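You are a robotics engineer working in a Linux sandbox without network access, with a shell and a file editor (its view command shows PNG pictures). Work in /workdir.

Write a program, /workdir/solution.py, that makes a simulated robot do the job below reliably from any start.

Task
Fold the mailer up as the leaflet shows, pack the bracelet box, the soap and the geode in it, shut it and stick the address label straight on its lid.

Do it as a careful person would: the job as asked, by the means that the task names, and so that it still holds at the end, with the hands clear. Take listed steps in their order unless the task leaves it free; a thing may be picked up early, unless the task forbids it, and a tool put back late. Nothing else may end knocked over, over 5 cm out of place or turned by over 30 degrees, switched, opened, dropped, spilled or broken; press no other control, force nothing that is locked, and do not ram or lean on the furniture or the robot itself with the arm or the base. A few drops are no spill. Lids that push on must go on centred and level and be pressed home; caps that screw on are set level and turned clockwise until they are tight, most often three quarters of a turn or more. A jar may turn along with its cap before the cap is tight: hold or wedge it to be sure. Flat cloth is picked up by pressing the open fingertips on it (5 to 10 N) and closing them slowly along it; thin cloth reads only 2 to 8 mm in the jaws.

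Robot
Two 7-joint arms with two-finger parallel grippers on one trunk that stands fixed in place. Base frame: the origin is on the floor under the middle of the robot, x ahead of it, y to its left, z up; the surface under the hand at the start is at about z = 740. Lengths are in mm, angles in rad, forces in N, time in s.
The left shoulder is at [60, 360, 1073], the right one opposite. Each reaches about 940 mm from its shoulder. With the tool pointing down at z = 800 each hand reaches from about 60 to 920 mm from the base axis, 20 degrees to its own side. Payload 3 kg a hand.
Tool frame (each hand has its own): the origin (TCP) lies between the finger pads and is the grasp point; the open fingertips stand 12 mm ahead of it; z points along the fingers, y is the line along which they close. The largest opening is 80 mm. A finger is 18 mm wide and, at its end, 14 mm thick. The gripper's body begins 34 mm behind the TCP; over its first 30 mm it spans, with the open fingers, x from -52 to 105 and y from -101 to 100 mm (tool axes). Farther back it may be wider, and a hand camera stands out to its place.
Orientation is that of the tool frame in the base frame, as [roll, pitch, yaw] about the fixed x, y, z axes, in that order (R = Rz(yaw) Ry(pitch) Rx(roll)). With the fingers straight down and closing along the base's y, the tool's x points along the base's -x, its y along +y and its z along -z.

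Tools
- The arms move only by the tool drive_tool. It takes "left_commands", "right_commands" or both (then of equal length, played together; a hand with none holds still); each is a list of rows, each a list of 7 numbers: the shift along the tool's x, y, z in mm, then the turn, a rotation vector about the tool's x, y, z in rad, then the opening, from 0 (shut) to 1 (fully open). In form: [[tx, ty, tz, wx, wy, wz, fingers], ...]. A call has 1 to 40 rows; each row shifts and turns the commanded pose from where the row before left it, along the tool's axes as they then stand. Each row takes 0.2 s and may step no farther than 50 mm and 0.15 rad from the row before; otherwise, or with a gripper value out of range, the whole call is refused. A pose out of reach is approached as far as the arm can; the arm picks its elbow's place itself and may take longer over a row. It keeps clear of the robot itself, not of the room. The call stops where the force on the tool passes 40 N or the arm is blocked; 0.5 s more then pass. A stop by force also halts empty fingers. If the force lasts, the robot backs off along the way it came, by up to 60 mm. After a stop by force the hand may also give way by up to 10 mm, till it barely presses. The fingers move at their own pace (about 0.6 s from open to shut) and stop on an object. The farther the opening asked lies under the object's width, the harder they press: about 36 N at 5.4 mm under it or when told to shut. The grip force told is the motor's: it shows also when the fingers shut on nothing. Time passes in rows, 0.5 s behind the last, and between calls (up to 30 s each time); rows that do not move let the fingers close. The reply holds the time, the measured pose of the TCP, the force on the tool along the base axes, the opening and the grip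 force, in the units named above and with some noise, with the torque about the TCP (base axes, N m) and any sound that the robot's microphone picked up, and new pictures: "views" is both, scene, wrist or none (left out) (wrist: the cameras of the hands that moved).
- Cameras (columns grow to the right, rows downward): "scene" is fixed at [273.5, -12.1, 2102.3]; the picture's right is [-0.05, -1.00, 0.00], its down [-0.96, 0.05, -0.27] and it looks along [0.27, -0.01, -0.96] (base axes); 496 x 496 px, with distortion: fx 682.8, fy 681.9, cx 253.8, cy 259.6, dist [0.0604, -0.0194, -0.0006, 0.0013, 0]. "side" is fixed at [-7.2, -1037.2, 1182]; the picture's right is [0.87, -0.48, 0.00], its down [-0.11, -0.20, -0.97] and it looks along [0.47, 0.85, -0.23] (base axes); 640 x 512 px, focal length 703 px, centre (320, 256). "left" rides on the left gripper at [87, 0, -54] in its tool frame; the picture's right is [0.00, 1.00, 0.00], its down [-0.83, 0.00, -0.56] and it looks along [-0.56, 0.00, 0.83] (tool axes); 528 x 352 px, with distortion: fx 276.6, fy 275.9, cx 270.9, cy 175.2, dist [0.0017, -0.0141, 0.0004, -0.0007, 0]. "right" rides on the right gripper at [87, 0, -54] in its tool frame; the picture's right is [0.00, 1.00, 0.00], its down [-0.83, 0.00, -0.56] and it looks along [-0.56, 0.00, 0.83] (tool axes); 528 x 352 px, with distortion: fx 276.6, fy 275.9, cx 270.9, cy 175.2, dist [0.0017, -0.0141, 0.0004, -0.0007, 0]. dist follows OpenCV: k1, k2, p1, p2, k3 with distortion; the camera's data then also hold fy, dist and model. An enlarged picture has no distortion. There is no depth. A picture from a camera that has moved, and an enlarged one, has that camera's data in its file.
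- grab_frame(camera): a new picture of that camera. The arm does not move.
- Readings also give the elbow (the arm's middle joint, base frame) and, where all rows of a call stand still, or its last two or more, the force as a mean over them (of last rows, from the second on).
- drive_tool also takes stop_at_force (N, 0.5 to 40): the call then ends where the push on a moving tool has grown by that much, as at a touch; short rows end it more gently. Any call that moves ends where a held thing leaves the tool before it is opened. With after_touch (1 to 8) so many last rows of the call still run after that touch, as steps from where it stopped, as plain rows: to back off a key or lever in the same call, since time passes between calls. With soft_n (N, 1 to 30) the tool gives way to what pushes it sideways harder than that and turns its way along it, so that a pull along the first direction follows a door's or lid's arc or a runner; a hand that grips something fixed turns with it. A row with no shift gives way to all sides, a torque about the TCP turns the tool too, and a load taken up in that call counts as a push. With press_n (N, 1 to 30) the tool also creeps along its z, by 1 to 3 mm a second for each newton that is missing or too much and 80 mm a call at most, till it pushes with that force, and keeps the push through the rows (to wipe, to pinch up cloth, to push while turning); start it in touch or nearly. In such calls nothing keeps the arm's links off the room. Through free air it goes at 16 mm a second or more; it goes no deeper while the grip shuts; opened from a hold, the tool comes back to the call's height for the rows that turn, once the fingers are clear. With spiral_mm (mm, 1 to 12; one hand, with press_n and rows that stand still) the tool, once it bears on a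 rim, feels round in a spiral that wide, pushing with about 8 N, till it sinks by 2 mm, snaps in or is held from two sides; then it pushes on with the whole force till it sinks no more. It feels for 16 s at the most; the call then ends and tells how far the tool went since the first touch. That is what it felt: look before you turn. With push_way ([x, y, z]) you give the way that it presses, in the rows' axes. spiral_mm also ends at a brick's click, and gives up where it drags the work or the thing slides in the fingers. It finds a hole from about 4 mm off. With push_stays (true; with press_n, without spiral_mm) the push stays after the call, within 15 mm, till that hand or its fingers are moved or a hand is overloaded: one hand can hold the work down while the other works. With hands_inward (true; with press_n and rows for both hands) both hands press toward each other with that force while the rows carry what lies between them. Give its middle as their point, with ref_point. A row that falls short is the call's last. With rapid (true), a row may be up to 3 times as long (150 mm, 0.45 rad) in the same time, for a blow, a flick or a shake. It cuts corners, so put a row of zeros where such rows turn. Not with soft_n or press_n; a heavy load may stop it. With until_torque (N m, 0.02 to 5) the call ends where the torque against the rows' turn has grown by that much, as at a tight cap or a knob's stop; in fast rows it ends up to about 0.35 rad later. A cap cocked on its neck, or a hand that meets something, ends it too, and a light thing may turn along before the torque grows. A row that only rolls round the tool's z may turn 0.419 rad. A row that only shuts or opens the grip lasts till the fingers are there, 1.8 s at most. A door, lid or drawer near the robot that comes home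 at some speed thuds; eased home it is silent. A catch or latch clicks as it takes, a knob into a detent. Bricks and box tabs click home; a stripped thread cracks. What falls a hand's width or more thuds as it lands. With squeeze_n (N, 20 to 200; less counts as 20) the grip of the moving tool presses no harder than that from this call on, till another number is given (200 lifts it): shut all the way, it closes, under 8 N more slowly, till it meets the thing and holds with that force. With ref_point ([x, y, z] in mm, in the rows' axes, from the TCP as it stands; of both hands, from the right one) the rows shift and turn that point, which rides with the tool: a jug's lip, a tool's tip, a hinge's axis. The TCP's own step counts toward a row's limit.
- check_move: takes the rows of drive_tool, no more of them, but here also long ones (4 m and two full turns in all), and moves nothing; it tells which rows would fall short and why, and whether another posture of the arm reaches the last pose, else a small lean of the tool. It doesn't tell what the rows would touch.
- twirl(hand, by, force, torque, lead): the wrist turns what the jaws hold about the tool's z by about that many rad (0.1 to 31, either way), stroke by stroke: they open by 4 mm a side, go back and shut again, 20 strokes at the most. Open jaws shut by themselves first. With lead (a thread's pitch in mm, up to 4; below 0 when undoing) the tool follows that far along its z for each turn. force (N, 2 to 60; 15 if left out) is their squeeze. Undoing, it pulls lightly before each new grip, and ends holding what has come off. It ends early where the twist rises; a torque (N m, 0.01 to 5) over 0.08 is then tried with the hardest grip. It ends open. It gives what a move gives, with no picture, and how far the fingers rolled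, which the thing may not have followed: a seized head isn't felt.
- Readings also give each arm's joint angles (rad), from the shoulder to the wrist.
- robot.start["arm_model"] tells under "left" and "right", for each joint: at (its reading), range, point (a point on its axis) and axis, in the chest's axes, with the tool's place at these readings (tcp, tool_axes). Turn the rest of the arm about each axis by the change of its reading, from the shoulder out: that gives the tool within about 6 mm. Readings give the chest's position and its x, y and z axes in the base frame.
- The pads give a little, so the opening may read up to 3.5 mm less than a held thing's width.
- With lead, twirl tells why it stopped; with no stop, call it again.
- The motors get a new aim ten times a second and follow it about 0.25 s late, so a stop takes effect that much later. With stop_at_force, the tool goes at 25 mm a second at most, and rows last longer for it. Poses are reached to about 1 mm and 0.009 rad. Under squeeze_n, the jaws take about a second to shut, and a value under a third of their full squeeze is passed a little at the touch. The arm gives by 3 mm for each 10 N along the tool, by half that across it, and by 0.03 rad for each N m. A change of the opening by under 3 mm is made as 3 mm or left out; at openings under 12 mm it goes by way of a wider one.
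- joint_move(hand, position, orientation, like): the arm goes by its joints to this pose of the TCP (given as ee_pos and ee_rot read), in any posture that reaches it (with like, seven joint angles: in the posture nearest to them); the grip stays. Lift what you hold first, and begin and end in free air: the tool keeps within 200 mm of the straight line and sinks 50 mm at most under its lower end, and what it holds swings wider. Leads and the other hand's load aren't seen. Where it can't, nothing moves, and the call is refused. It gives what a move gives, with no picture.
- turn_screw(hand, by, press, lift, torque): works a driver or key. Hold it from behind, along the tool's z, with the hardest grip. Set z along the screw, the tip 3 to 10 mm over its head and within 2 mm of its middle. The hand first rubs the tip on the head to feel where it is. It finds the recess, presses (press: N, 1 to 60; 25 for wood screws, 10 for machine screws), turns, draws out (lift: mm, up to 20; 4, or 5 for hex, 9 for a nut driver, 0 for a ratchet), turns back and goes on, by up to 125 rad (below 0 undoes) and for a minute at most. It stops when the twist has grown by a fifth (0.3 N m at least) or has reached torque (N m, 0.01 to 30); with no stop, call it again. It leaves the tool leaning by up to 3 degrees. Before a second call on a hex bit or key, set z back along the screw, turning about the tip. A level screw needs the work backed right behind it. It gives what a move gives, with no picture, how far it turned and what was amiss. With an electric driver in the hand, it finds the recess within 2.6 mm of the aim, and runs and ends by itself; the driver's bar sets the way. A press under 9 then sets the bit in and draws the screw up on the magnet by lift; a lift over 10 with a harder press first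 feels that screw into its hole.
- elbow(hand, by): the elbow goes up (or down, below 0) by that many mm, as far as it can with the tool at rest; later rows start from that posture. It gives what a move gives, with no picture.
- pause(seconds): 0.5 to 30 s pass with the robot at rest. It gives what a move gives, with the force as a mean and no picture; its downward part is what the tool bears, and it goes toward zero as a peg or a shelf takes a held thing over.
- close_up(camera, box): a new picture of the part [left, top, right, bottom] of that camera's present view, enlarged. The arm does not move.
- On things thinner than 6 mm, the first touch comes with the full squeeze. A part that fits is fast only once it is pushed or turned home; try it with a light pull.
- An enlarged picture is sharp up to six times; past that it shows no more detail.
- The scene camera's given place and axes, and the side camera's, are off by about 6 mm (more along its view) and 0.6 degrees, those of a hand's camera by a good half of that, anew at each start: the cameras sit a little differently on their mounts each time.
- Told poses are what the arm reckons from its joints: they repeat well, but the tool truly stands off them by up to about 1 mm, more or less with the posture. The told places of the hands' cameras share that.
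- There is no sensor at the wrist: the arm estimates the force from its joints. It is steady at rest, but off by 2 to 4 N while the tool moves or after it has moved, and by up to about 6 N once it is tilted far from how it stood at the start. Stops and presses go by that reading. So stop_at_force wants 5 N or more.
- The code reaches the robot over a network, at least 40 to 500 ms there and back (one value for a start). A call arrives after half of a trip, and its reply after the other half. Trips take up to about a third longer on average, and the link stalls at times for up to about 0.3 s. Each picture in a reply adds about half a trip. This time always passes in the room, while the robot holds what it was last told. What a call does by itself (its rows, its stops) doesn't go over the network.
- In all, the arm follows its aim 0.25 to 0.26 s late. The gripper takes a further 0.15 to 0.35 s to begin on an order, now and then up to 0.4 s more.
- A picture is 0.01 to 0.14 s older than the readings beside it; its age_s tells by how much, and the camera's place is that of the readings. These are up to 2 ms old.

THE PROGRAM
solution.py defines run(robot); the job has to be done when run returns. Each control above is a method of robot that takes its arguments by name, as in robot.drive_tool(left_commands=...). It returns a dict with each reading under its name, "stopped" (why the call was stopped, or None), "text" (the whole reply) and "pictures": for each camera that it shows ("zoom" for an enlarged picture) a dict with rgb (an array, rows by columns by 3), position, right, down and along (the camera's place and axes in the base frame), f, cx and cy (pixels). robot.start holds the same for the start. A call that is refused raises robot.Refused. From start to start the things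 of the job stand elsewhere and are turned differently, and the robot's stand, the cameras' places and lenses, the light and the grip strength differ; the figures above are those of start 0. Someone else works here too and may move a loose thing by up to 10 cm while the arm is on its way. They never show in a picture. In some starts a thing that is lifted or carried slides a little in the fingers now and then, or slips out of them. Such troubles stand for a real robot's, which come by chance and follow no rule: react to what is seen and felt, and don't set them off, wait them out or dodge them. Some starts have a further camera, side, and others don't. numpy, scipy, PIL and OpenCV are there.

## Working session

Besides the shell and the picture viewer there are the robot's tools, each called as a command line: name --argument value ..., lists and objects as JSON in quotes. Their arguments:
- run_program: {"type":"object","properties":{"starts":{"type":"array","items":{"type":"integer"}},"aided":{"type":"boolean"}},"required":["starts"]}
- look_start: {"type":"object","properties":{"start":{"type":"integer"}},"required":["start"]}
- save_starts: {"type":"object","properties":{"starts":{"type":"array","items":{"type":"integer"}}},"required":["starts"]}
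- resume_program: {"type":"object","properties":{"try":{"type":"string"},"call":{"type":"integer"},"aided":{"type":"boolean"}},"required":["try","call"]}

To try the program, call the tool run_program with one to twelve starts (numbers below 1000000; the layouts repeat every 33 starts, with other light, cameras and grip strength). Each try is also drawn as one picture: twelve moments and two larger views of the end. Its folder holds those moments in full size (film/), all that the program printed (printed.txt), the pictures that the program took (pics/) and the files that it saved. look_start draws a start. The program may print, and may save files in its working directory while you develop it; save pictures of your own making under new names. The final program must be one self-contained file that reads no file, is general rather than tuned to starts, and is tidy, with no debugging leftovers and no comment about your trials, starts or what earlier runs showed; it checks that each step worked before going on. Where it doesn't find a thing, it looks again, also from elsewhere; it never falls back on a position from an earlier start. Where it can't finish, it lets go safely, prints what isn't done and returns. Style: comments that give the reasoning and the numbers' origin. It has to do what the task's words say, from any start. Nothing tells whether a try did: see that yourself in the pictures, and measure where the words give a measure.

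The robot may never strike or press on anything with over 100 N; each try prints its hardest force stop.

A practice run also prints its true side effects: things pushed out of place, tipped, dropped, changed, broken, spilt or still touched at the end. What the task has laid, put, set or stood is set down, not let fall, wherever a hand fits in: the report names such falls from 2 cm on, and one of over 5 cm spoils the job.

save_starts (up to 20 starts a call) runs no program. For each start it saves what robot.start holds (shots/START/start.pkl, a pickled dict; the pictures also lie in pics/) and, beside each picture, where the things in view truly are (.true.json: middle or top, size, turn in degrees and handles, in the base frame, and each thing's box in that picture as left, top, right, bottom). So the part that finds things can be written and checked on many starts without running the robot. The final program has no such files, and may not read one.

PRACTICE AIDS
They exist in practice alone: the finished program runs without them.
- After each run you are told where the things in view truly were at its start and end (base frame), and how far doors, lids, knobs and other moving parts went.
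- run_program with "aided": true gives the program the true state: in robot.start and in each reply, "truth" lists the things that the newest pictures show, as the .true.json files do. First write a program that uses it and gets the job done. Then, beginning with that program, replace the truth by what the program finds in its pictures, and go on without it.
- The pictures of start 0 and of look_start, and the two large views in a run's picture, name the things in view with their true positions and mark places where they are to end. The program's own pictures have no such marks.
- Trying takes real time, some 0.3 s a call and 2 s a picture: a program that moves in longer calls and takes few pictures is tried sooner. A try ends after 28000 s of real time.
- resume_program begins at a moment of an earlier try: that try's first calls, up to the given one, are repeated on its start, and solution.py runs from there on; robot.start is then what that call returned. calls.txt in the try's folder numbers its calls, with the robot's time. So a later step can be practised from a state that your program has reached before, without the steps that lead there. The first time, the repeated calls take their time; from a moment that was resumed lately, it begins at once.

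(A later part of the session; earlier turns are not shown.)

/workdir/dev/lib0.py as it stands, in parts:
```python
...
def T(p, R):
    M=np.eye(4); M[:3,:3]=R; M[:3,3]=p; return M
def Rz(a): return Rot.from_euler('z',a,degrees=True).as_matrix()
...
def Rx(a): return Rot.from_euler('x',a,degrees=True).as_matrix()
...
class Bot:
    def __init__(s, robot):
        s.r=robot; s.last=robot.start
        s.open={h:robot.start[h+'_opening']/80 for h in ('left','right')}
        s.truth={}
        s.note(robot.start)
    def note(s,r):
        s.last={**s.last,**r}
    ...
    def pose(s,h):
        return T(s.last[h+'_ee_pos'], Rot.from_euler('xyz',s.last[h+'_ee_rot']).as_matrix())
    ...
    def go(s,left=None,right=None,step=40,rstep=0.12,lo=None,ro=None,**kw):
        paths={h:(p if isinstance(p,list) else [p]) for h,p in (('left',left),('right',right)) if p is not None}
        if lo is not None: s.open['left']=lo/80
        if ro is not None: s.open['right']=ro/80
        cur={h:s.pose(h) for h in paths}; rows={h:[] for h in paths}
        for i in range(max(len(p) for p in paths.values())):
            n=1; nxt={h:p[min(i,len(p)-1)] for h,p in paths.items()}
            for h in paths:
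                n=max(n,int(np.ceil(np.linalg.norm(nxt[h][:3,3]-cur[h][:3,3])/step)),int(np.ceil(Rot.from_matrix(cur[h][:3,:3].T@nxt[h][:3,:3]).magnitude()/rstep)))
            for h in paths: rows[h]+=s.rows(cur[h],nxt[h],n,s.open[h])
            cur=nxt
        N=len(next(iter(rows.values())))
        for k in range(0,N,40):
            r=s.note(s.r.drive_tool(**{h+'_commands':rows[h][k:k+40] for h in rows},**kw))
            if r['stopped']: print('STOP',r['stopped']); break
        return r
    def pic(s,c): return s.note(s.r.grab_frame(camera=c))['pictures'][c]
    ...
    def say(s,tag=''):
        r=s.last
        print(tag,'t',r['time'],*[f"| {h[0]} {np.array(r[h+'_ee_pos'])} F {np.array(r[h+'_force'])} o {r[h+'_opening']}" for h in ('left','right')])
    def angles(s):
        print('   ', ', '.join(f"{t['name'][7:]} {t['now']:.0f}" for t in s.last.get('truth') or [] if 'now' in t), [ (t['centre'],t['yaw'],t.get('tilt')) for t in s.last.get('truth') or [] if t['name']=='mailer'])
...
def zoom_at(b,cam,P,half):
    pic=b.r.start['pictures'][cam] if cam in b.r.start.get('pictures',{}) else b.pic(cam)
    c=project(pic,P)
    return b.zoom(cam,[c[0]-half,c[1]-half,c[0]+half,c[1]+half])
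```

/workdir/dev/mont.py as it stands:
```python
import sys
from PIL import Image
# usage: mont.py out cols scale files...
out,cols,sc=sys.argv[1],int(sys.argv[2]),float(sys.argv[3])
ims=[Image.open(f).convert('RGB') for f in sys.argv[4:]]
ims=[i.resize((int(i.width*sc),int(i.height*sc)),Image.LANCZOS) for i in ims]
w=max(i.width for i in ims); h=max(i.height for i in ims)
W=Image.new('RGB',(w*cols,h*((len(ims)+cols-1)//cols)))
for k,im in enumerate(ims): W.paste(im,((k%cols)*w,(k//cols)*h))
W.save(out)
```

View /workdir/pics/m.png

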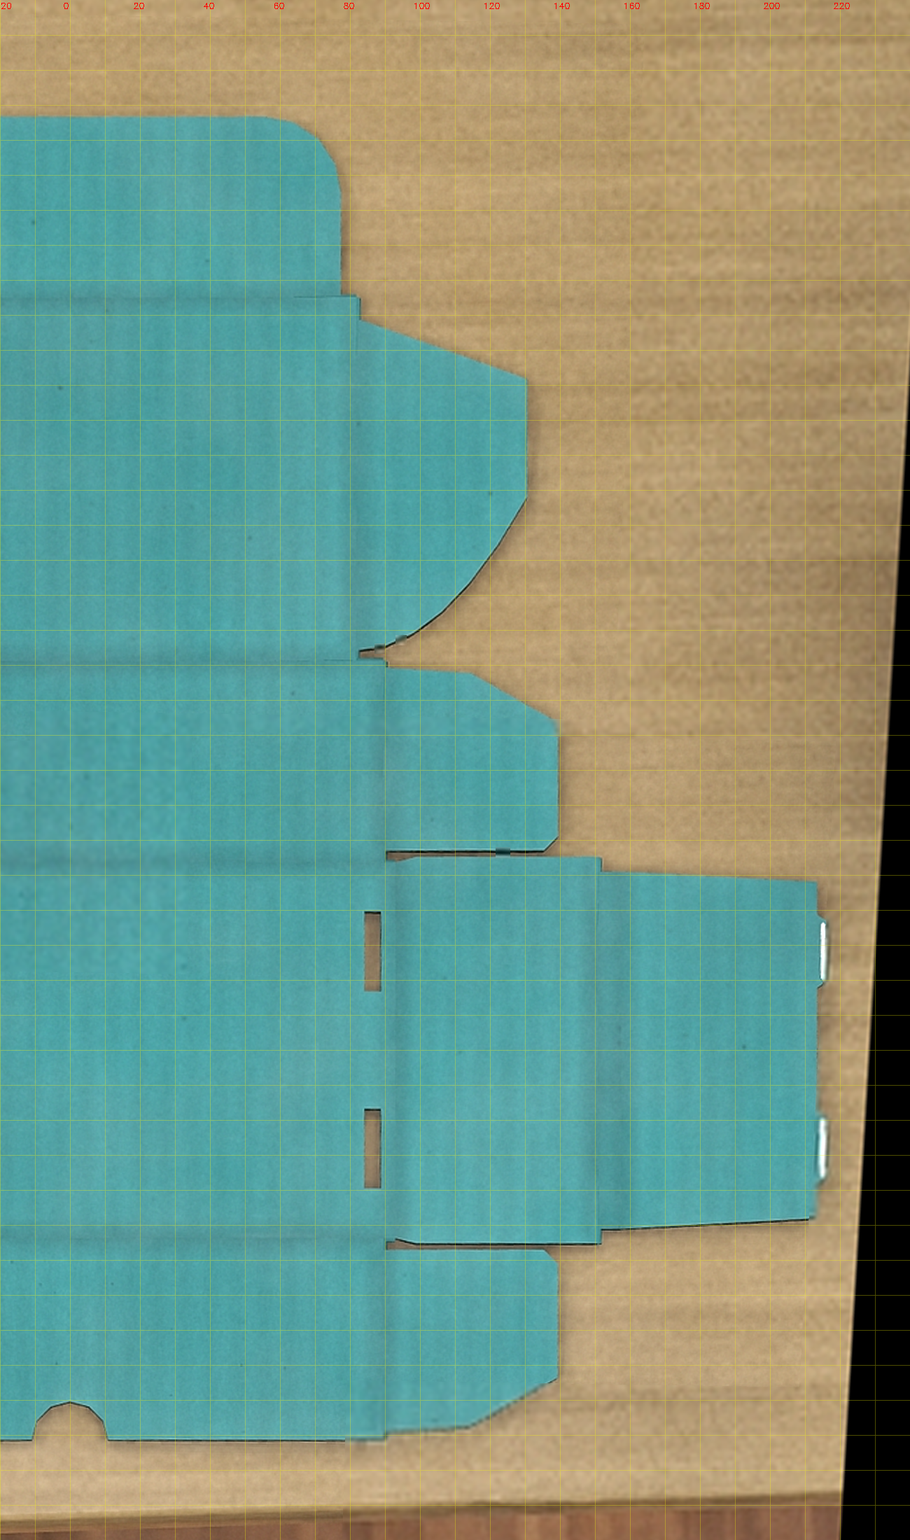

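```bash
cd /workdir; cat >> dev/lib0.py <<'E'
def ori(z,x):
    z=np.array(z,float); z/=np.linalg.norm(z); x=np.array(x,float); x-=z*(x@z); x/=np.linalg.norm(x)
    return np.c_[x,np.cross(z,x),z]
def tip(p,R,off=(0,0,12)):
    return T(np.array(p,float)-R@np.array(off,float),R)
sind=lambda a:np.sin(np.radians(a)); cosd=lambda a:np.cos(np.radians(a))
M0=T([581,-15,740],Rz(-92.15))
def snap(b,P,half=70,cam='side'):
    zoom_at(b,cam,P,half); b.angles()
E
cat > dev/e2.py <<'E'
def run(robot):
    b=Bot(robot); M=M0
    RL=ori([0.35,0,-1],[-1,0,0]); RR=ori([0,0,-1],[1,0,0])
    b.go(left=M@tip([-60,-10,60],RL),right=M@tip([70,-80,60],RR),lo=0,ro=80); b.say('above')
    b.go(left=M@tip([-60,-10,12],RL),right=M@tip([70,-80,10],RR)); b.say('above')
    b.go(right=M@tip([70,-180+110,-3],RR),stop_at_force=5,step=2); b.say('touch card')
    b.go(right=M@tip([70,-80,10],RR))
    b.go(left=M@tip([-60,-10,3],RL),step=3); b.say('l')
    b.go(left=[b.pose('left')]*5,press_n=20,push_stays=True); b.say('press'); print(b.last['text'][-300:])
    snap(b,[520,-80,770])
    # tilt so that the inner finger clears the card
    RR=Rx(-8)@RR
    off=(0,40*np.sign((RR@[0,1,0])[1])*-1,12)
    if (RR@off)[2]>(RR@(0,-off[1],12))[2]: RR=Rx(16)@RR
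    b.go(right=M@tip([70,-116,8],RR,off)); b.say()
    b.go(right=M@tip([70,-116,-3],RR,off),stop_at_force=5,step=2); b.say('touch table')
    z0=(np.linalg.inv(M)@b.pose('right')@[*off,1])[2]; print('z0',z0)
    snap(b,[470,-80,750],30)
    b.go(right=M@tip([70,-116,z0+0.6],RR,off)); b.say()
    b.go(right=M@tip([70,-108,z0+0.6],RR,off),stop_at_force=6,step=1); b.say('edge')
    p=(np.linalg.inv(M)@b.pose('right')@[*off,1])[:3]; print(p)
    snap(b,[470,-80,750],30)
    r=-54-p[1]-0.5
    for a in (5,10,20,30,45,60):
        b.go(right=M@tip([70,-54-r*cosd(a),z0+0.6+r*sind(a)],RR,off),step=2); b.say(a)
        snap(b,[490,-80,770],50)
E
cat dev/lib0.py dev/e2.py > solution.py
```

```text
(no output)
```

run_program --starts '[0]' --aided true

```text
start 0: the program ran to its end; ended at 28 s after 25 calls; force stops 0; side effects: mailer is still touched; picture: runs/005_start0/film.png
truly, at the start (base frame, mm): mailer middle [581.0, -15.0, 741.0], turned -92.0 degrees; bracelet box middle [807.0, 230.0, 749.0], turned -89.0 degrees; mailer inside top [585.0, -15.0, 743.0], turned -92.0 degrees; soap middle [740.0, 326.0, 749.0], turned 148.0 degrees; geode middle [561.0, 294.0, 749.0], turned -91.0 degrees; address label middle [613.0, -336.0, 815.0], turned -92.0 degrees; mailer right back ear middle [659.0, -131.0, 741.0], turned to 0.0 degrees (shut 90.0, open 0.0); mailer right inner wall middle [575.0, -202.0, 741.0], turned to 0.0 degrees (shut 90.0, open 0.0); mailer right wall top middle [576.0, -170.0, 741.0], turned to 0.0 degrees (shut 90.0, open 0.0); label feeder middle [673.0, -338.0, 777.0], turned -92.0 degrees; mailer right outer wall middle [577.0, -138.0, 741.0], turned to -0.0 degrees (shut 90.0, open 0.0); mailer right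 lid wing middle [743.0, -124.0, 741.0], turned to 0.0 degrees (shut 90.0, open 0.0); mailer left inner wall middle [587.0, 171.0, 741.0], turned to 0.0 degrees (shut 90.0, open 0.0); mailer right front ear middle [496.0, -126.0, 741.0], turned to -0.0 degrees (shut 90.0, open 0.0); mailer left wall top middle [586.0, 140.0, 741.0], turned to 0.0 degrees (shut 90.0, open 0.0); mailer back wall middle [665.0, -18.0, 741.0], turned to -0.0 degrees (shut 90.0, open 0.0)
truly, at the end (base frame, mm): mailer middle [584.0, -16.0, 741.0], turned -92.0 degrees; bracelet box middle [807.0, 230.0, 749.0], turned -89.0 degrees; mailer inside top [588.0, -16.0, 743.0], turned -92.0 degrees; soap middle [740.0, 326.0, 749.0], turned 148.0 degrees; geode middle [561.0, 294.0, 749.0], turned -91.0 degrees; address label middle [613.0, -336.0, 815.0], turned -92.0 degrees; mailer left outer wall middle [588.0, 106.0, 742.0], turned to 0.0 degrees (shut 90.0, open 0.0); mailer left front ear middle [506.0, 100.0, 742.0], turned to 0.0 degrees (shut 90.0, open 0.0); mailer right front ear middle [499.0, -127.0, 742.0], turned to 0.0 degrees (shut 90.0, open 0.0); mailer left wall top middle [589.0, 139.0, 742.0], turned to -0.0 degrees (shut 90.0, open 0.0); mailer right outer wall middle [580.0, -139.0, 741.0], turned to -0.0 degrees (shut 90.0, open 0.0); mailer front wall middle [501.0, -14.0, 741.0], turned to 0.0 degrees (shut 90.0, open 0.0); mailer left back ear middle [669.0, 95.0, 742.0], turned to 0.0 degrees (shut 90.0, open 0.0); mailer back wall middle [667.0, -19.0, 741.0], turned to 0.0 degrees (shut 90.0, open 0.0); mailer right wall top middle [579.0, -171.0, 741.0], turned to 0.0 degrees (shut 90.0, open 0.0); mailer left inner wall middle [590.0, 170.0, 742.0], turned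 to -0.0 degrees (shut 90.0, open 0.0)
truly, parts that move: mailer right back ear turns from 90 (shut) to 0 (open) degrees: 0 at the start, 0 to 0 on the way, 0 at the end; mailer right inner wall turns from 90 (shut) to 0 (open) degrees: 0 at the start, 0 to 0 on the way, 0 at the end; mailer right wall top turns from 90 (shut) to 0 (open) degrees: 0 at the start, 0 to 0 on the way, 0 at the end; mailer right outer wall turns from 90 (shut) to 0 (open) degrees: -0 at the start, -0 to -0 on the way, -0 at the end; mailer right lid wing turns from 90 (shut) to 0 (open) degrees: 0 at the start, 0 to 0 on the way, 0 at the end; mailer left inner wall turns from 90 (shut) to 0 (open) degrees: 0 at the start, 0 to 0 on the way, -0 at the end; mailer right front ear turns from 90 (shut) to 0 (open) degrees: -0 at the start, -0 to -0 on the way, 0 at the end; mailer left wall top turns from 90 (shut) to 0 (open) degrees: 0 at the start, 0 to 0 on the way, -0 at the end
ft back ear 0, back wall 0, right wall top 0, left inner wall -0 [([584.0, -16.0, 741.0], -92.0, 0)]
 t 14.2 | l [573.9  48.8 757.8] F [-3.5  2.9 20.2] o 0.0 | r [501.  -82.6 760. ] F [ 0.3 -1.  -0.5] o 80.0
edge t 17.1 | l [574.   48.8 757.8] F [-3.7  3.  20.7] o 0.0 | r [507.9 -81.7 760.2] F [ 0.4 -1.1  0.4] o 80.0
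[  69.3 -108.5    2.9]
    right front ear 0, left outer wall 0, front wall -0, left front ear 0, left wall top -0, right outer wall 0, left back ear 0, right wall top 0, back wall 0, left inner wall -0 [([584.0, -16.0, 741.0], -92.0, 0)]
5 t 18.6 | l [574.   48.8 757.8] F [-4.  3. 21.] o 0.0 | r [508.  -82.1 764.5] F [ 1.  -0.5 -0.2] o 80.0
    right front ear 0, left outer wall 0, front wall 0, left front ear 0, left wall top -0, right outer wall 0, left back ear 0, right wall top 0, back wall 0, left inner wall -0 [([584.0, -16.0, 741.0], -92.0, 0)]
10 t 19.9 | l [574.   48.7 757.8] F [-3.5  2.9 20.3] o 0.0 | r [509.8 -82.2 768.7] F [ 0.1  0.3 -1.2] o 80.0
    right front ear 0, left outer wall 0, front wall 0, left front ear 0, left wall top -0, right outer wall -0, left back ear 0, right wall top 0, back wall 0, left inner wall -0 [([584.0, -16.0, 741.0], -92.0, 0)]
20 t 21.8 | l [574.   48.7 757.8] F [-3.3  2.2 20.7] o 0.0 | r [511.6 -83.4 779.4] F [-0.3  0.5  0. ] o 80.0
    right front ear 0, left outer wall 0, front wall 0, left front ear 0, left wall top -0, right outer wall -0, left back ear 0, back wall 0, right wall top 0, left inner wall -0 [([584.0, -16.0, 741.0], -92.0, 0)]
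30 t 23.5 | l [574.1  48.7 757.8] F [-3.4  2.8 20.7] o 0.0 | r [515.1 -81.7 786.3] F [1.2 0.4 0.4] o 80.0
    left outer wall 0, right front ear 0, front wall 0, left front ear 0, left wall top -0, right outer wall -0, left back ear 0, back wall 0, right wall top 0, left inner wall -0 [([584.0, -16.0, 741.0], -92.0, 0)]
45 t 25.9 | l [574.1  48.7 757.8] F [-3.4  2.9 20.7] o 0.0 | r [524.5 -82.6 798.5] F [-0.8 -0.6 -0.4] o 80.0
    left outer wall 0, right front ear 0, left front ear 0, left wall top -0, front wall 0, right outer wall -0, left back ear 0, back wall 0, right wall top 0, left inner wall -0 [([584.0, -16.0, 741.0], -92.0, 0)]
60 t 28.2 | l [574.1  48.7 757.8] F [-3.6  3.  20.7] o 0.0 | r [534.8 -84.5 807.1] F [ 0.  -0.2 -0.4] o 80.0
    left outer wall 0, left front ear 0, right front ear 0, left wall top -0, right outer wall -0, front wall 0, left back ear 0, back wall 0, right wall top 0, left inner wall -0 [([584.0, -16.0, 741.0], -92.0, 0)]
```

```bash
cd /workdir; R=runs/005_start0; grep -v '^    ' $R/printed.txt | cut -c1-200 | head -22; ls $R/pics/*zoom.png; python3 dev/mont.py pics/m.png 2 1 $(ls $R/pics/*zoom.png | head -4)
```

```text
above t 3.4 | l [573.5  48.4 811.5] F [ 0.5  0.3 -0.1] o 0.0 | r [497.8 -82.4 811.7] F [ 0.7 -0.8 -0.4] o 80.0
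above t 4.4 | l [573.1  49.7 763.2] F [ 0.8 -0.8  0.1] o 0.0 | r [499.2 -81.2 762.7] F [-0.3  1.2  0.1] o 80.0
STOP stopped in row 8 (right hand): the force on the tool changed by as much as was asked; the commanded pose now lies on the row's line, as far along as the tool got
touch card t 6.6 | l [572.9  49.7 762.9] F [ 0.6 -0.8  0. ] o 0.0 | r [504.8 -82.4 754.9] F [0.1 0.3 0.4] o 80.0
l t 8.6 | l [572.9  49.8 758. ] F [-1.9  0.5  9.8] o 0.0 | r [497.8 -82.2 761. ] F [ 0.1  0.  -0.3] o 80.0
press t 10.2 | l [573.8  48.9 757.8] F [-4.3  4.7 18.9] o 0.0 | r [497.6 -82.1 761.1] F [ 0.   0.  -0.3] o 80.0
rip_force: 0.0
right_joint angles: [0.29, 0.543, 0.229, 2.283, -0.332, 0.342, -0.731]
right_elbow: [277.1, -275.9, 1302.0]
left joints allow a turn about the tool's z of: [3.142, -4.014]
chest position: [-0.5, 0.1, 1073.2]
chest axes: [[1.0, 0.0, 0.0005], [0.0, 1.0, -0.0001], [-0.0005, 0.0001, 1.0]]
 t 11.4 | l [573.9  48.8 757.8] F [-3.9  2.8 20.6] o 0.0 | r [501.  -81.9 766.1] F [ 0.3 -0.3 -0.1] o 80.0
STOP stopped in row 5 (right hand): the force on the tool changed by as much as was asked; the commanded pose now lies on the row's line, as far along as the tool got
touch table t 13.2 | l [573.9  48.8 757.8] F [-3.9  3.3 20.6] o 0.0 | r [499.7 -81.6 759.3] F [ 0.4  0.2 -0.1] o 80.0
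z0 1.9650479534254295
 t 14.2 | l [573.9  48.8 757.8] F [-3.5  2.9 20.2] o 0.0 | r [501.  -82.6 760. ] F [ 0.3 -1.  -0.5] o 80.0
edge t 17.1 | l [574.   48.8 757.8] F [-3.7  3.  20.7] o 0.0 | r [507.9 -81.7 760.2] F [ 0.4 -1.1  0.4] o 80.0
[  69.3 -108.5    2.9]
5 t 18.6 | l [574.   48.8 757.8] F [-4.  3. 21.] o 0.0 | r [508.  -82.1 764.5] F [ 1.  -0.5 -0.2] o 80.0
10 t 19.9 | l [574.   48.7 757.8] F [-3.5  2.9 20.3] o 0.0 | r [509.8 -82.2 768.7] F [ 0.1  0.3 -1.2] o 80.0
20 t 21.8 | l [574.   48.7 757.8] F [-3.3  2.2 20.7] o 0.0 | r [511.6 -83.4 779.4] F [-0.3  0.5  0. ] o 80.0
runs/005_start0/pics/008_zoom.png
runs/005_start0/pics/012_zoom.png
runs/005_start0/pics/015_zoom.png
runs/005_start0/pics/018_zoom.png
runs/005_start0/pics/020_zoom.png
runs/005_start0/pics/022_zoom.png
runs/005_start0/pics/024_zoom.png
runs/005_start0/pics/027_zoom.png
runs/005_start0/pics/029_zoom.png
```

View /workdir/pics/m.png

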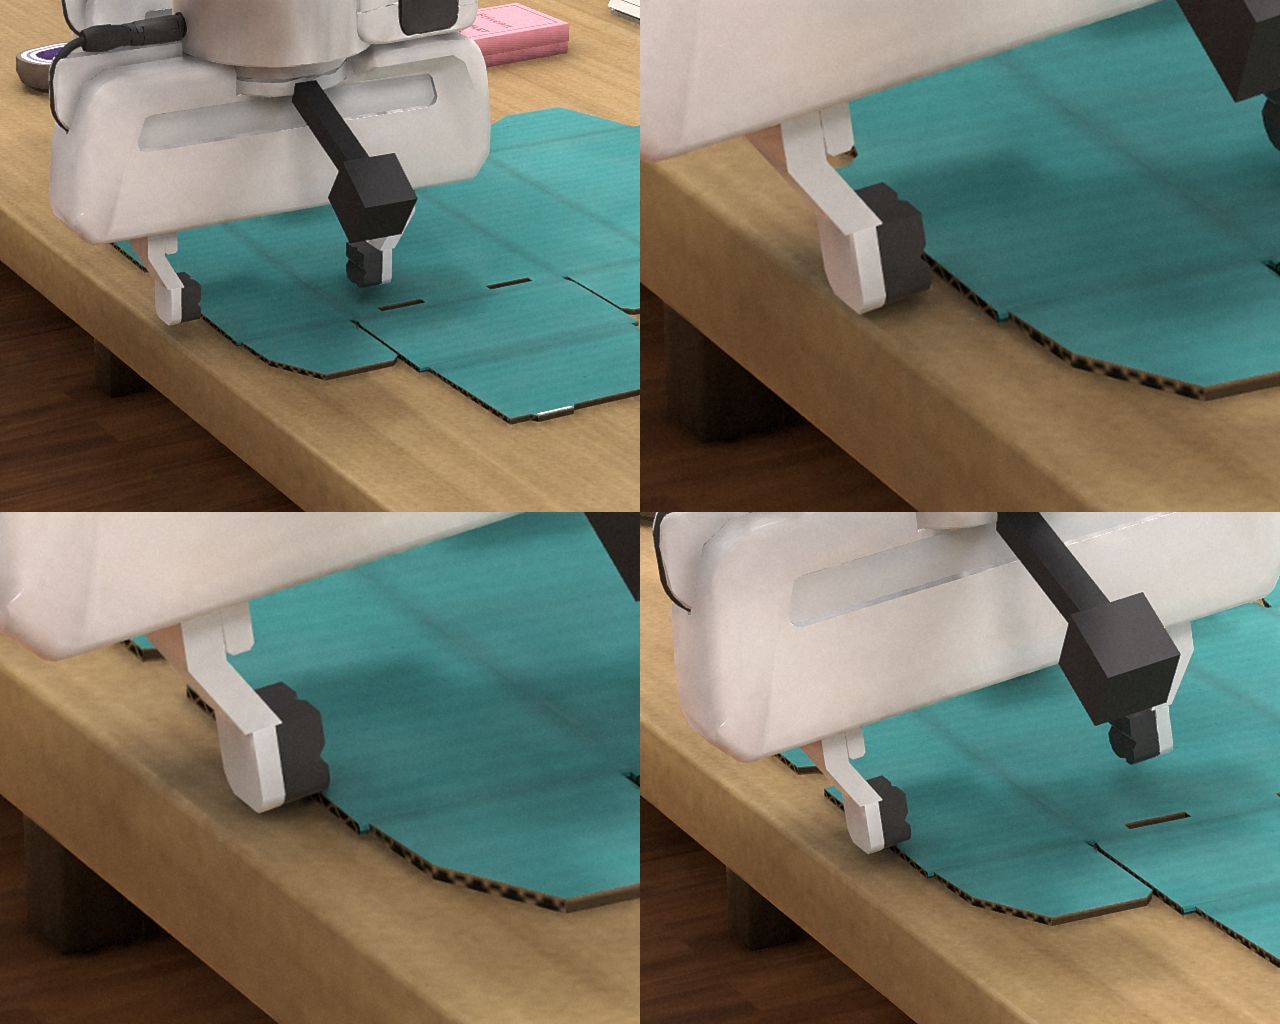

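```bash
cd /workdir; cat >> dev/lib0.py <<'E'
def ang(b,*names):
    d={t['name'][7:]:t['now'] for t in b.last.get('truth') or [] if 'now' in t}
    m=[(t['centre'],t['yaw'],t.get('tilt')) for t in b.last.get('truth') or [] if t['name']=='mailer']
    return ' '.join(f"{n}={d.get(n)}" for n in names)+f' {m}'
def st(b,h,M,off=(0,0,12)):
    return f"{h[0]} {(np.linalg.inv(M)@b.pose(h)@[*off,1])[:3]} F {M[:3,:3].T@b.last[h+'_force']}"
E
cat > dev/e2.py <<'E'
def run(robot):
    b=Bot(robot); M=M0
    RL=ori([0.35,0,-1],[-1,0,0]); RR=ori([0,0,-1],[1,0,0])
    b.go(left=M@tip([-60,-10,60],RL),right=M@tip([70,-135,60],RR),lo=0,ro=0)
    b.go(left=M@tip([-60,-10,12],RL),right=M@tip([70,-128,10],RR))
    b.go(left=M@tip([-60,-10,0],RL),step=3); print(st(b,'left',M))
    b.go(right=M@tip([70,-128,-3],RR),stop_at_force=5,step=2); print(st(b,'right',M))
    z0=(np.linalg.inv(M)@b.pose('right')@[0,0,12,1])[2]
    b.go(right=M@tip([70,-128,z0+0.6],RR)); print(st(b,'right',M))
    b.go(right=M@tip([70,-120,z0+0.6],RR),stop_at_force=6,step=1); print('edge',st(b,'right',M))
    p=(np.linalg.inv(M)@b.pose('right')@[0,0,12,1])[:3]
    zoom_at(b,'side',[470,-80,750],30)
    r=56.5; v0=p[1]+57.5
    for a in (0,3,6,10,20,30,45,60):
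        b.go(right=M@tip([70,v0-r*cosd(a),z0+0.6+r*sind(a)],RR),step=2)
        zoom_at(b,'side',[490,-80,770],50); print(a,st(b,'right',M),ang(b,'front wall','right front ear'))
E
cat dev/lib0.py dev/e2.py > solution.py
```

```text
(no output)
```

run_program --starts '[0]' --aided true

```text
start 0: the program ran to its end; ended at 25 s after 23 calls; force stops 0; side effects: mailer is still touched; picture: runs/006_start0/film.png
truly, at the start (base frame, mm): mailer middle [581.0, -15.0, 741.0], turned -92.0 degrees; bracelet box middle [807.0, 230.0, 749.0], turned -89.0 degrees; mailer inside top [585.0, -15.0, 743.0], turned -92.0 degrees; soap middle [740.0, 326.0, 749.0], turned 148.0 degrees; geode middle [561.0, 294.0, 749.0], turned -91.0 degrees; address label middle [613.0, -336.0, 815.0], turned -92.0 degrees; mailer right back ear middle [659.0, -131.0, 741.0], turned to 0.0 degrees (shut 90.0, open 0.0); mailer right inner wall middle [575.0, -202.0, 741.0], turned to 0.0 degrees (shut 90.0, open 0.0); mailer right wall top middle [576.0, -170.0, 741.0], turned to 0.0 degrees (shut 90.0, open 0.0); label feeder middle [673.0, -338.0, 777.0], turned -92.0 degrees; mailer right outer wall middle [577.0, -138.0, 741.0], turned to -0.0 degrees (shut 90.0, open 0.0); mailer right lid wing middle [743.0, -124.0, 741.0], turned to 0.0 degrees (shut 90.0, open 0.0); mailer left inner wall middle [587.0, 171.0, 741.0], turned to 0.0 degrees (shut 90.0, open 0.0); mailer right front ear middle [496.0, -126.0, 741.0], turned to -0.0 degrees (shut 90.0, open 0.0); mailer left wall top middle [586.0, 140.0, 741.0], turned to 0.0 degrees (shut 90.0, open 0.0); mailer back wall middle [665.0, -18.0, 741.0], turned to -0.0 degrees (shut 90.0, open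 0.0)
truly, at the end (base frame, mm): mailer middle [586.0, -14.0, 741.0], turned -90.0 degrees; bracelet box middle [807.0, 230.0, 749.0], turned -89.0 degrees; mailer inside top [590.0, -14.0, 743.0], turned -90.0 degrees; soap middle [740.0, 326.0, 749.0], turned 148.0 degrees; geode middle [561.0, 294.0, 749.0], turned -91.0 degrees; address label middle [613.0, -336.0, 815.0], turned -92.0 degrees; mailer left outer wall middle [587.0, 109.0, 742.0], turned to 0.0 degrees (shut 90.0, open 0.0); mailer right front ear middle [504.0, -127.0, 742.0], turned to 0.0 degrees (shut 90.0, open 0.0); mailer left front ear middle [505.0, 100.0, 742.0], turned to 0.0 degrees (shut 90.0, open 0.0); mailer front wall middle [504.0, -14.0, 742.0], turned to 0.0 degrees (shut 90.0, open 0.0); mailer left wall top middle [587.0, 141.0, 742.0], turned to -0.0 degrees (shut 90.0, open 0.0); mailer left back ear middle [668.0, 100.0, 742.0], turned to 0.0 degrees (shut 90.0, open 0.0); mailer back wall middle [670.0, -14.0, 741.0], turned to -0.0 degrees (shut 90.0, open 0.0); mailer left inner wall middle [587.0, 173.0, 742.0], turned to -0.0 degrees (shut 90.0, open 0.0); mailer right outer wall middle [586.0, -136.0, 742.0], turned to 0.0 degrees (shut 90.0, open 0.0); mailer right wall top middle [586.0, -169.0, 742.0], turned to -0.0 degrees (shut 90.0, open 0.0)
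truly, parts that move: mailer right back ear turns from 90 (shut) to 0 (open) degrees: 0 at the start, 0 to 0 on the way, 0 at the end; mailer right inner wall turns from 90 (shut) to 0 (open) degrees: 0 at the start, 0 to 0 on the way, 0 at the end; mailer right wall top turns from 90 (shut) to 0 (open) degrees: 0 at the start, 0 to 0 on the way, -0 at the end; mailer right outer wall turns from 90 (shut) to 0 (open) degrees: -0 at the start, -0 to -0 on the way, 0 at the end; mailer right lid wing turns from 90 (shut) to 0 (open) degrees: 0 at the start, 0 to 0 on the way, 0 at the end; mailer left inner wall turns from 90 (shut) to 0 (open) degrees: 0 at the start, 0 to 0 on the way, -0 at the end; mailer right front ear turns from 90 (shut) to 0 (open) degrees: -0 at the start, -0 to -0 on the way, 0 at the end; mailer left wall top turns from 90 (shut) to 0 (open) degrees: 0 at the start, 0 to 0 on the way, -0 at the end
l [-59.8  -9.7   6.3] F [-1.8 -2.5 14.9]
STOP stopped in row 7 (right hand): the force on the tool changed by as much as was asked; the commanded pose now lies on the row's line, as far along as the tool got
r [  70.1 -127.4    0. ] F [ 1.6 -1.9  3.2]
r [  69.5 -128.     0.1] F [-0.1 -0.2 -0.5]
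edge r [  70.9 -120.3    0.7] F [ 0.4 -1.7  1.1]
0 r [  69.3 -118.8    1.2] F [ 0.  -0.3 -0.4] front wall=0.0 right front ear=0.0 [([586.0, -14.0, 742.0], -90.0, 0)]
3 r [  69.9 -119.     3.4] F [ 0.4  0.4 -0.8] front wall=0.0 right front ear=0.0 [([586.0, -14.0, 741.0], -90.0, 0)]
6 r [  69.9 -118.9    6.3] F [-0.4  0.2 -0.2] front wall=0.0 right front ear=0.0 [([586.0, -14.0, 741.0], -90.0, 0)]
10 r [  69.9 -118.7   10.8] F [ 0.1  0.3 -1.1] front wall=0.0 right front ear=0.0 [([586.0, -14.0, 741.0], -90.0, 0)]
20 r [  70.1 -115.9   20.6] F [-0.   1.  -1.5] front wall=0.0 right front ear=0.0 [([586.0, -14.0, 741.0], -90.0, 0)]
30 r [  70.1 -111.6   27.6] F [-0.7  0.3 -1.5] front wall=0.0 right front ear=0.0 [([586.0, -14.0, 741.0], -90.0, 0)]
45 r [  70.5 -102.6   41. ] F [-0.3  0.5 -0.1] front wall=0.0 right front ear=0.0 [([586.0, -14.0, 741.0], -90.0, 0)]
60 r [ 69.4 -91.1  49.9] F [-0.   0.3 -0.4] front wall=0.0 right front ear=0.0 [([586.0, -14.0, 741.0], -90.0, 0)]
```

```bash
cd /workdir; python3 - <<'E'
s=open('dev/lib0.py').read()
s=s.replace("s.truth={}\n","s.truth={}\n        s.cmd={h:s.pose(h) for h in ('left','right')}\n")
s=s.replace("cur={h:s.pose(h) for h in paths}","cur={h:s.cmd[h] for h in paths}")
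s=s.replace("if r['stopped']: print('STOP',r['stopped']); break\n        return r","if r['stopped']: print('STOP',r['stopped'][:70]); break\n        for h in paths: s.cmd[h]=s.pose(h) if r['stopped'] or 'press_n' in kw else cur[h]\n        return r")
open('dev/lib0.py','w').write(s)
E
cat > dev/e2.py <<'E'
def run(robot):
    b=Bot(robot); M=M0
    RL=ori([0,-0.3,-1],[0,1,0]); RR=ori([0,0,-1],[0,-1,0])
    b.go(left=[M@tip([-250,20,200],Rz(-90)@RR),M@tip([-100,20,200],RL)],right=M@tip([250,-135,200],RR),lo=80,ro=0)
    b.go(left=M@tip([0,20,60],RL),right=M@tip([30,-135,60],RR))
    b.go(left=M@tip([0,20,12],RL),right=M@tip([30,-124,10],RR))
    b.go(left=M@tip([0,20,-2],RL),step=3); print(st(b,'left',M))
    b.go(right=M@tip([30,-124,0.5],RR),step=3); print(st(b,'right',M))
    for v in (-122,-121,-120,-119,-118,-117):
        b.go(right=M@tip([30,v,0.5],RR)); print(st(b,'right',M))
    zoom_at(b,'side',[470,-40,750],30)
    r=54; v0=-117+r
    for a in (3,6,10,20,30,45,60):
        b.go(right=M@tip([30,v0-r*cosd(a),0.5+r*sind(a)],RR),step=2)
        zoom_at(b,'side',[490,-40,770],50); print(a,st(b,'right',M),ang(b,'front wall','right front ear'))
E
cat dev/lib0.py dev/e2.py > solution.py
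```

```text
(no output)
```

run_program --starts '[0]' --aided true

```text
start 0: the program ran to its end; ended at 30 s after 26 calls; force stops 0; side effects: mailer is still touched; picture: runs/007_start0/film.png
truly, at the start (base frame, mm): mailer middle [581.0, -15.0, 741.0], turned -92.0 degrees; bracelet box middle [807.0, 230.0, 749.0], turned -89.0 degrees; mailer inside top [585.0, -15.0, 743.0], turned -92.0 degrees; soap middle [740.0, 326.0, 749.0], turned 148.0 degrees; geode middle [561.0, 294.0, 749.0], turned -91.0 degrees; address label middle [613.0, -336.0, 815.0], turned -92.0 degrees; mailer right back ear middle [659.0, -131.0, 741.0], turned to 0.0 degrees (shut 90.0, open 0.0); mailer right inner wall middle [575.0, -202.0, 741.0], turned to 0.0 degrees (shut 90.0, open 0.0); mailer right wall top middle [576.0, -170.0, 741.0], turned to 0.0 degrees (shut 90.0, open 0.0); label feeder middle [673.0, -338.0, 777.0], turned -92.0 degrees; mailer right outer wall middle [577.0, -138.0, 741.0], turned to -0.0 degrees (shut 90.0, open 0.0); mailer right lid wing middle [743.0, -124.0, 741.0], turned to 0.0 degrees (shut 90.0, open 0.0); mailer left inner wall middle [587.0, 171.0, 741.0], turned to 0.0 degrees (shut 90.0, open 0.0); mailer right front ear middle [496.0, -126.0, 741.0], turned to -0.0 degrees (shut 90.0, open 0.0); mailer left wall top middle [586.0, 140.0, 741.0], turned to 0.0 degrees (shut 90.0, open 0.0); mailer back wall middle [665.0, -18.0, 741.0], turned to -0.0 degrees (shut 90.0, open 0.0)
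truly, at the end (base frame, mm): mailer middle [582.0, -16.0, 741.0], turned -92.0 degrees; bracelet box middle [807.0, 230.0, 749.0], turned -89.0 degrees; mailer inside top [586.0, -16.0, 743.0], turned -92.0 degrees; soap middle [740.0, 326.0, 749.0], turned 148.0 degrees; geode middle [561.0, 294.0, 749.0], turned -91.0 degrees; address label middle [613.0, -336.0, 815.0], turned -92.0 degrees; mailer front wall middle [500.0, -13.0, 742.0], turned to 0.0 degrees (shut 90.0, open 0.0); mailer back wall middle [665.0, -18.0, 741.0], turned to 0.0 degrees (shut 90.0, open 0.0); mailer right front ear middle [497.0, -127.0, 742.0], turned to 0.0 degrees (shut 90.0, open 0.0); mailer right outer wall middle [578.0, -138.0, 742.0], turned to 0.0 degrees (shut 90.0, open 0.0); mailer left outer wall middle [586.0, 107.0, 742.0], turned to 0.0 degrees (shut 90.0, open 0.0); mailer right back ear middle [660.0, -132.0, 742.0], turned to 0.0 degrees (shut 90.0, open 0.0); mailer left back ear middle [667.0, 95.0, 742.0], turned to 0.0 degrees (shut 90.0, open 0.0); mailer lid middle [747.0, -21.0, 741.0], turned to -0.0 degrees (shut 90.0, open 0.0); mailer left front ear middle [504.0, 101.0, 742.0], turned to 0.0 degrees (shut 90.0, open 0.0); mailer right wall top middle [577.0, -170.0, 742.0], turned to -0.0 degrees (shut 90.0, open 0.0)
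truly, parts that move: mailer right back ear turns from 90 (shut) to 0 (open) degrees: 0 at the start, 0 to 0 on the way, 0 at the end; mailer right inner wall turns from 90 (shut) to 0 (open) degrees: 0 at the start, 0 to 0 on the way, 0 at the end; mailer right wall top turns from 90 (shut) to 0 (open) degrees: 0 at the start, 0 to 0 on the way, -0 at the end; mailer right outer wall turns from 90 (shut) to 0 (open) degrees: -0 at the start, -0 to -0 on the way, 0 at the end; mailer right lid wing turns from 90 (shut) to 0 (open) degrees: 0 at the start, 0 to 0 on the way, 0 at the end; mailer left inner wall turns from 90 (shut) to 0 (open) degrees: 0 at the start, 0 to 0 on the way, 0 at the end; mailer right front ear turns from 90 (shut) to 0 (open) degrees: -0 at the start, -0 to -0 on the way, 0 at the end; mailer left wall top turns from 90 (shut) to 0 (open) degrees: 0 at the start, 0 to 0 on the way, 0 at the end
l [ 1.  19.9  6. ] F [-3.2 -5.2 20. ]
r [  30.4 -124.7    0.9] F [ 0.4 -0.4 -0.6]
r [  30.5 -122.9    1.2] F [0.9 0.  0.7]
r [  30.6 -122.8    1.1] F [0.9 0.  0.7]
r [  30.6 -122.8    1.1] F [ 0.9 -0.1  0.7]
r [  30.6 -122.8    1.1] F [0.9 0.  0.7]
r [  30.6 -122.8    1.1] F [0.9 0.  0.7]
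r [  30.6 -122.8    1.1] F [0.9 0.  0.7]
3 r [  30.3 -122.     3.9] F [ 0.5 -0.1 -0.4] front wall=0.0 right front ear=0.0 [([582.0, -16.0, 741.0], -92.0, 0)]
6 r [  30.4 -122.2    3.7] F [ 0.6 -0.1 -0.3] front wall=0.0 right front ear=0.0 [([582.0, -16.0, 741.0], -92.0, 0)]
10 r [  30.4 -122.1    3.7] F [ 0.7 -0.1 -0.3] front wall=0.0 right front ear=0.0 [([582.0, -16.0, 741.0], -92.0, 0)]
20 r [  30.4 -122.1    3.7] F [ 0.6 -0.2 -0.4] front wall=0.0 right front ear=0.0 [([582.0, -16.0, 741.0], -92.0, 0)]
30 r [  30.4 -122.1    3.7] F [ 0.6 -0.1 -0.3] front wall=0.0 right front ear=0.0 [([582.0, -16.0, 741.0], -92.0, 0)]
45 r [  30.4 -122.1    3.7] F [ 0.7 -0.2 -0.3] front wall=0.0 right front ear=0.0 [([582.0, -16.0, 741.0], -92.0, 0)]
60 r [  30.4 -122.1    3.7] F [ 0.7 -0.2 -0.3] front wall=0.0 right front ear=0.0 [([582.0, -16.0, 741.0], -92.0, 0)]
```

```bash
cd /workdir; R=runs/007_start0; cut -c1-250 $R/calls.txt | sed -n 1,14p; python3 dev/mont.py pics/m.png 2 1 $(ls $R/pics/*zoom.png | tail -1) $R/film/11*
```

```text
1 6.2 s drive_tool
2 8.4 s drive_tool
3 9.8 s drive_tool
4 11.4 s drive_tool
5 12.9 s drive_tool
6 14.1 s drive_tool
7 14.9 s drive_tool
8 15.7 s drive_tool
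9 16.5 s drive_tool
10 17.4 s drive_tool
11 18.2 s drive_tool
12 18.3 s close_up
13 19.4 s drive_tool
14 19.5 s close_up
```

View /workdir/pics/m.png

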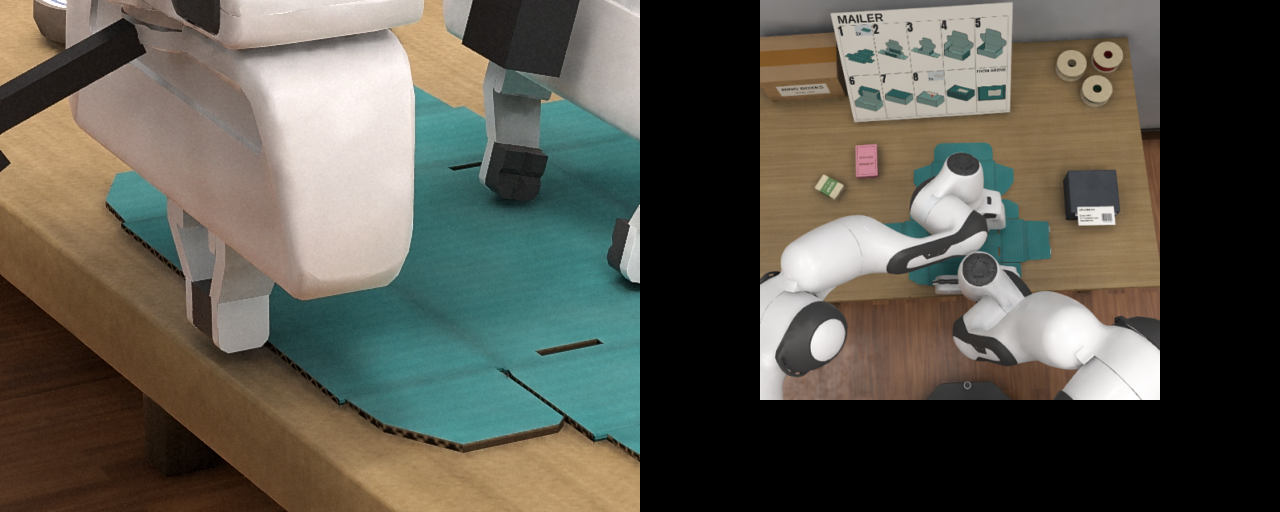

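```bash
cd /workdir; python3 - <<'E'
s=open('dev/lib0.py').read()
s=s.replace("        for h in paths: s.cmd[h]=s.pose(h) if r['stopped']","        extra=[l for l in r['text'].split('\\n') if not l.startswith(('time','left_','right_','chest','left joints','right joints'))]\n        if extra and not r['stopped']: print('TXT',' / '.join(extra)[:300])\n        for h in paths: s.cmd[h]=s.pose(h) if r['stopped']")
open('dev/lib0.py','w').write(s)
E
cat > dev/e2.py <<'E'
def run(robot):
    b=Bot(robot); M=M0
    RL=ori([0.35,0,-1],[-1,0,0]); RR=ori([0,0,-1],[1,0,0])
    b.go(left=M@tip([-50,0,60],RL),right=M@tip([70,-135,60],RR),lo=70,ro=0)
    b.go(left=M@tip([-50,0,12],RL),right=M@tip([70,-128,10],RR))
    b.go(left=M@tip([-50,0,-2],RL),step=3); print(st(b,'left',M))
    b.go(right=M@tip([70,-128,0.3],RR),step=3); print(st(b,'right',M))
    for v in (-126,-125,-124,-123,-122,-121):
        b.go(right=M@tip([70,v,0.3],RR)); print(st(b,'right',M))
    zoom_at(b,'side',[470,-80,750],30)
    r=54; v0=-121+r
    for a in (3,6,10,20,30,45,60):
        b.go(right=M@tip([70,v0-r*cosd(a),0.3+r*sind(a)],RR),step=2)
        zoom_at(b,'side',[490,-80,770],50); print(a,st(b,'right',M),ang(b,'front wall','right front ear'))
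E
cat dev/lib0.py dev/e2.py > solution.py
```

```text
(no output)
```

run_program --starts '[0]' --aided true

```text
start 0: the program ran to its end; ended at 25 s after 25 calls; force stops 0; side effects: mailer is still touched; picture: runs/008_start0/film.png
truly, at the start (base frame, mm): mailer middle [581.0, -15.0, 741.0], turned -92.0 degrees; bracelet box middle [807.0, 230.0, 749.0], turned -89.0 degrees; mailer inside top [585.0, -15.0, 743.0], turned -92.0 degrees; soap middle [740.0, 326.0, 749.0], turned 148.0 degrees; geode middle [561.0, 294.0, 749.0], turned -91.0 degrees; address label middle [613.0, -336.0, 815.0], turned -92.0 degrees; mailer right back ear middle [659.0, -131.0, 741.0], turned to 0.0 degrees (shut 90.0, open 0.0); mailer right inner wall middle [575.0, -202.0, 741.0], turned to 0.0 degrees (shut 90.0, open 0.0); mailer right wall top middle [576.0, -170.0, 741.0], turned to 0.0 degrees (shut 90.0, open 0.0); label feeder middle [673.0, -338.0, 777.0], turned -92.0 degrees; mailer right outer wall middle [577.0, -138.0, 741.0], turned to -0.0 degrees (shut 90.0, open 0.0); mailer right lid wing middle [743.0, -124.0, 741.0], turned to 0.0 degrees (shut 90.0, open 0.0); mailer left inner wall middle [587.0, 171.0, 741.0], turned to 0.0 degrees (shut 90.0, open 0.0); mailer right front ear middle [496.0, -126.0, 741.0], turned to -0.0 degrees (shut 90.0, open 0.0); mailer left wall top middle [586.0, 140.0, 741.0], turned to 0.0 degrees (shut 90.0, open 0.0); mailer back wall middle [665.0, -18.0, 741.0], turned to -0.0 degrees (shut 90.0, open 0.0)
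truly, at the end (base frame, mm): mailer middle [584.0, -15.0, 741.0], turned -91.0 degrees; bracelet box middle [807.0, 230.0, 749.0], turned -89.0 degrees; mailer inside top [588.0, -15.0, 743.0], turned -91.0 degrees; soap middle [740.0, 326.0, 749.0], turned 148.0 degrees; geode middle [561.0, 294.0, 749.0], turned -91.0 degrees; address label middle [613.0, -336.0, 815.0], turned -92.0 degrees; mailer left outer wall middle [587.0, 107.0, 742.0], turned to 0.0 degrees (shut 90.0, open 0.0); mailer right front ear middle [500.0, -127.0, 742.0], turned to 0.0 degrees (shut 90.0, open 0.0); mailer front wall middle [502.0, -13.0, 741.0], turned to 0.0 degrees (shut 90.0, open 0.0); mailer back wall middle [667.0, -17.0, 741.0], turned to 0.0 degrees (shut 90.0, open 0.0); mailer left wall top middle [587.0, 140.0, 742.0], turned to -0.0 degrees (shut 90.0, open 0.0); mailer left front ear middle [505.0, 100.0, 742.0], turned to 0.0 degrees (shut 90.0, open 0.0); mailer left back ear middle [668.0, 97.0, 742.0], turned to 0.0 degrees (shut 90.0, open 0.0); mailer right outer wall middle [582.0, -138.0, 742.0], turned to 0.0 degrees (shut 90.0, open 0.0); mailer left inner wall middle [588.0, 171.0, 742.0], turned to -0.0 degrees (shut 90.0, open 0.0); mailer right wall top middle [581.0, -170.0, 742.0], turned to -0.0 degrees (shut 90.0, open 0.0)
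truly, parts that move: mailer right back ear turns from 90 (shut) to 0 (open) degrees: 0 at the start, 0 to 0 on the way, 0 at the end; mailer right inner wall turns from 90 (shut) to 0 (open) degrees: 0 at the start, 0 to 0 on the way, 0 at the end; mailer right wall top turns from 90 (shut) to 0 (open) degrees: 0 at the start, 0 to 0 on the way, -0 at the end; mailer right outer wall turns from 90 (shut) to 0 (open) degrees: -0 at the start, -0 to -0 on the way, 0 at the end; mailer right lid wing turns from 90 (shut) to 0 (open) degrees: 0 at the start, 0 to 0 on the way, 0 at the end; mailer left inner wall turns from 90 (shut) to 0 (open) degrees: 0 at the start, 0 to 0 on the way, -0 at the end; mailer right front ear turns from 90 (shut) to 0 (open) degrees: -0 at the start, -0 to -0 on the way, 0 at the end; mailer left wall top turns from 90 (shut) to 0 (open) degrees: 0 at the start, 0 to 0 on the way, -0 at the end
l [-49.4   0.3   6.3] F [-2.  -5.5 18.1]
r [  70.8 -128.5    0.9] F [ 0.1 -0.2  0.4]
r [  70.6 -126.5    0.5] F [ 0.3 -0.5  0.2]
r [  70.7 -125.8    0.7] F [-0.1 -0.6 -0.4]
r [  70.6 -125.     1. ] F [-0.2 -0.1 -0.7]
r [  71.1 -123.6    0.8] F [ 0.8 -2.5 -0.8]
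r [  71.1 -123.5    0.8] F [ 0.9 -2.8 -0.8]
r [  70.9 -122.9    0.7] F [ 2.3 -3.6 -0.1]
3 r [  70.9 -122.5    2.6] F [ 2.6 -3.1 -1.1] front wall=1.5 right front ear=0.0 [([583.0, -15.0, 741.0], -91.0, 0)]
6 r [  70.5 -121.6    6. ] F [-0.2 -3.  -1.5] front wall=4.8 right front ear=0.0 [([584.0, -15.0, 741.0], -91.0, 0)]
10 r [  70.6 -121.7    9.4] F [-1.1 -2.6 -2. ] front wall=7.5 right front ear=0.0 [([584.0, -15.0, 741.0], -91.0, 0)]
20 r [  70.4 -117.8   18.8] F [ 0.1  0.1 -1.2] front wall=0.0 right front ear=0.0 [([584.0, -15.0, 741.0], -91.0, 0)]
30 r [  70.1 -114.    27.5] F [ 0.  -0.5 -1.4] front wall=0.0 right front ear=0.0 [([584.0, -15.0, 741.0], -91.0, 0)]
45 r [  70.4 -105.3   39.2] F [ 0.2  0.2 -0.8] front wall=0.0 right front ear=0.0 [([584.0, -15.0, 741.0], -91.0, 0)]
60 r [ 70.2 -94.1  47.1] F [0.4 0.7 0. ] front wall=0.0 right front ear=0.0 [([584.0, -15.0, 741.0], -91.0, 0)]
```

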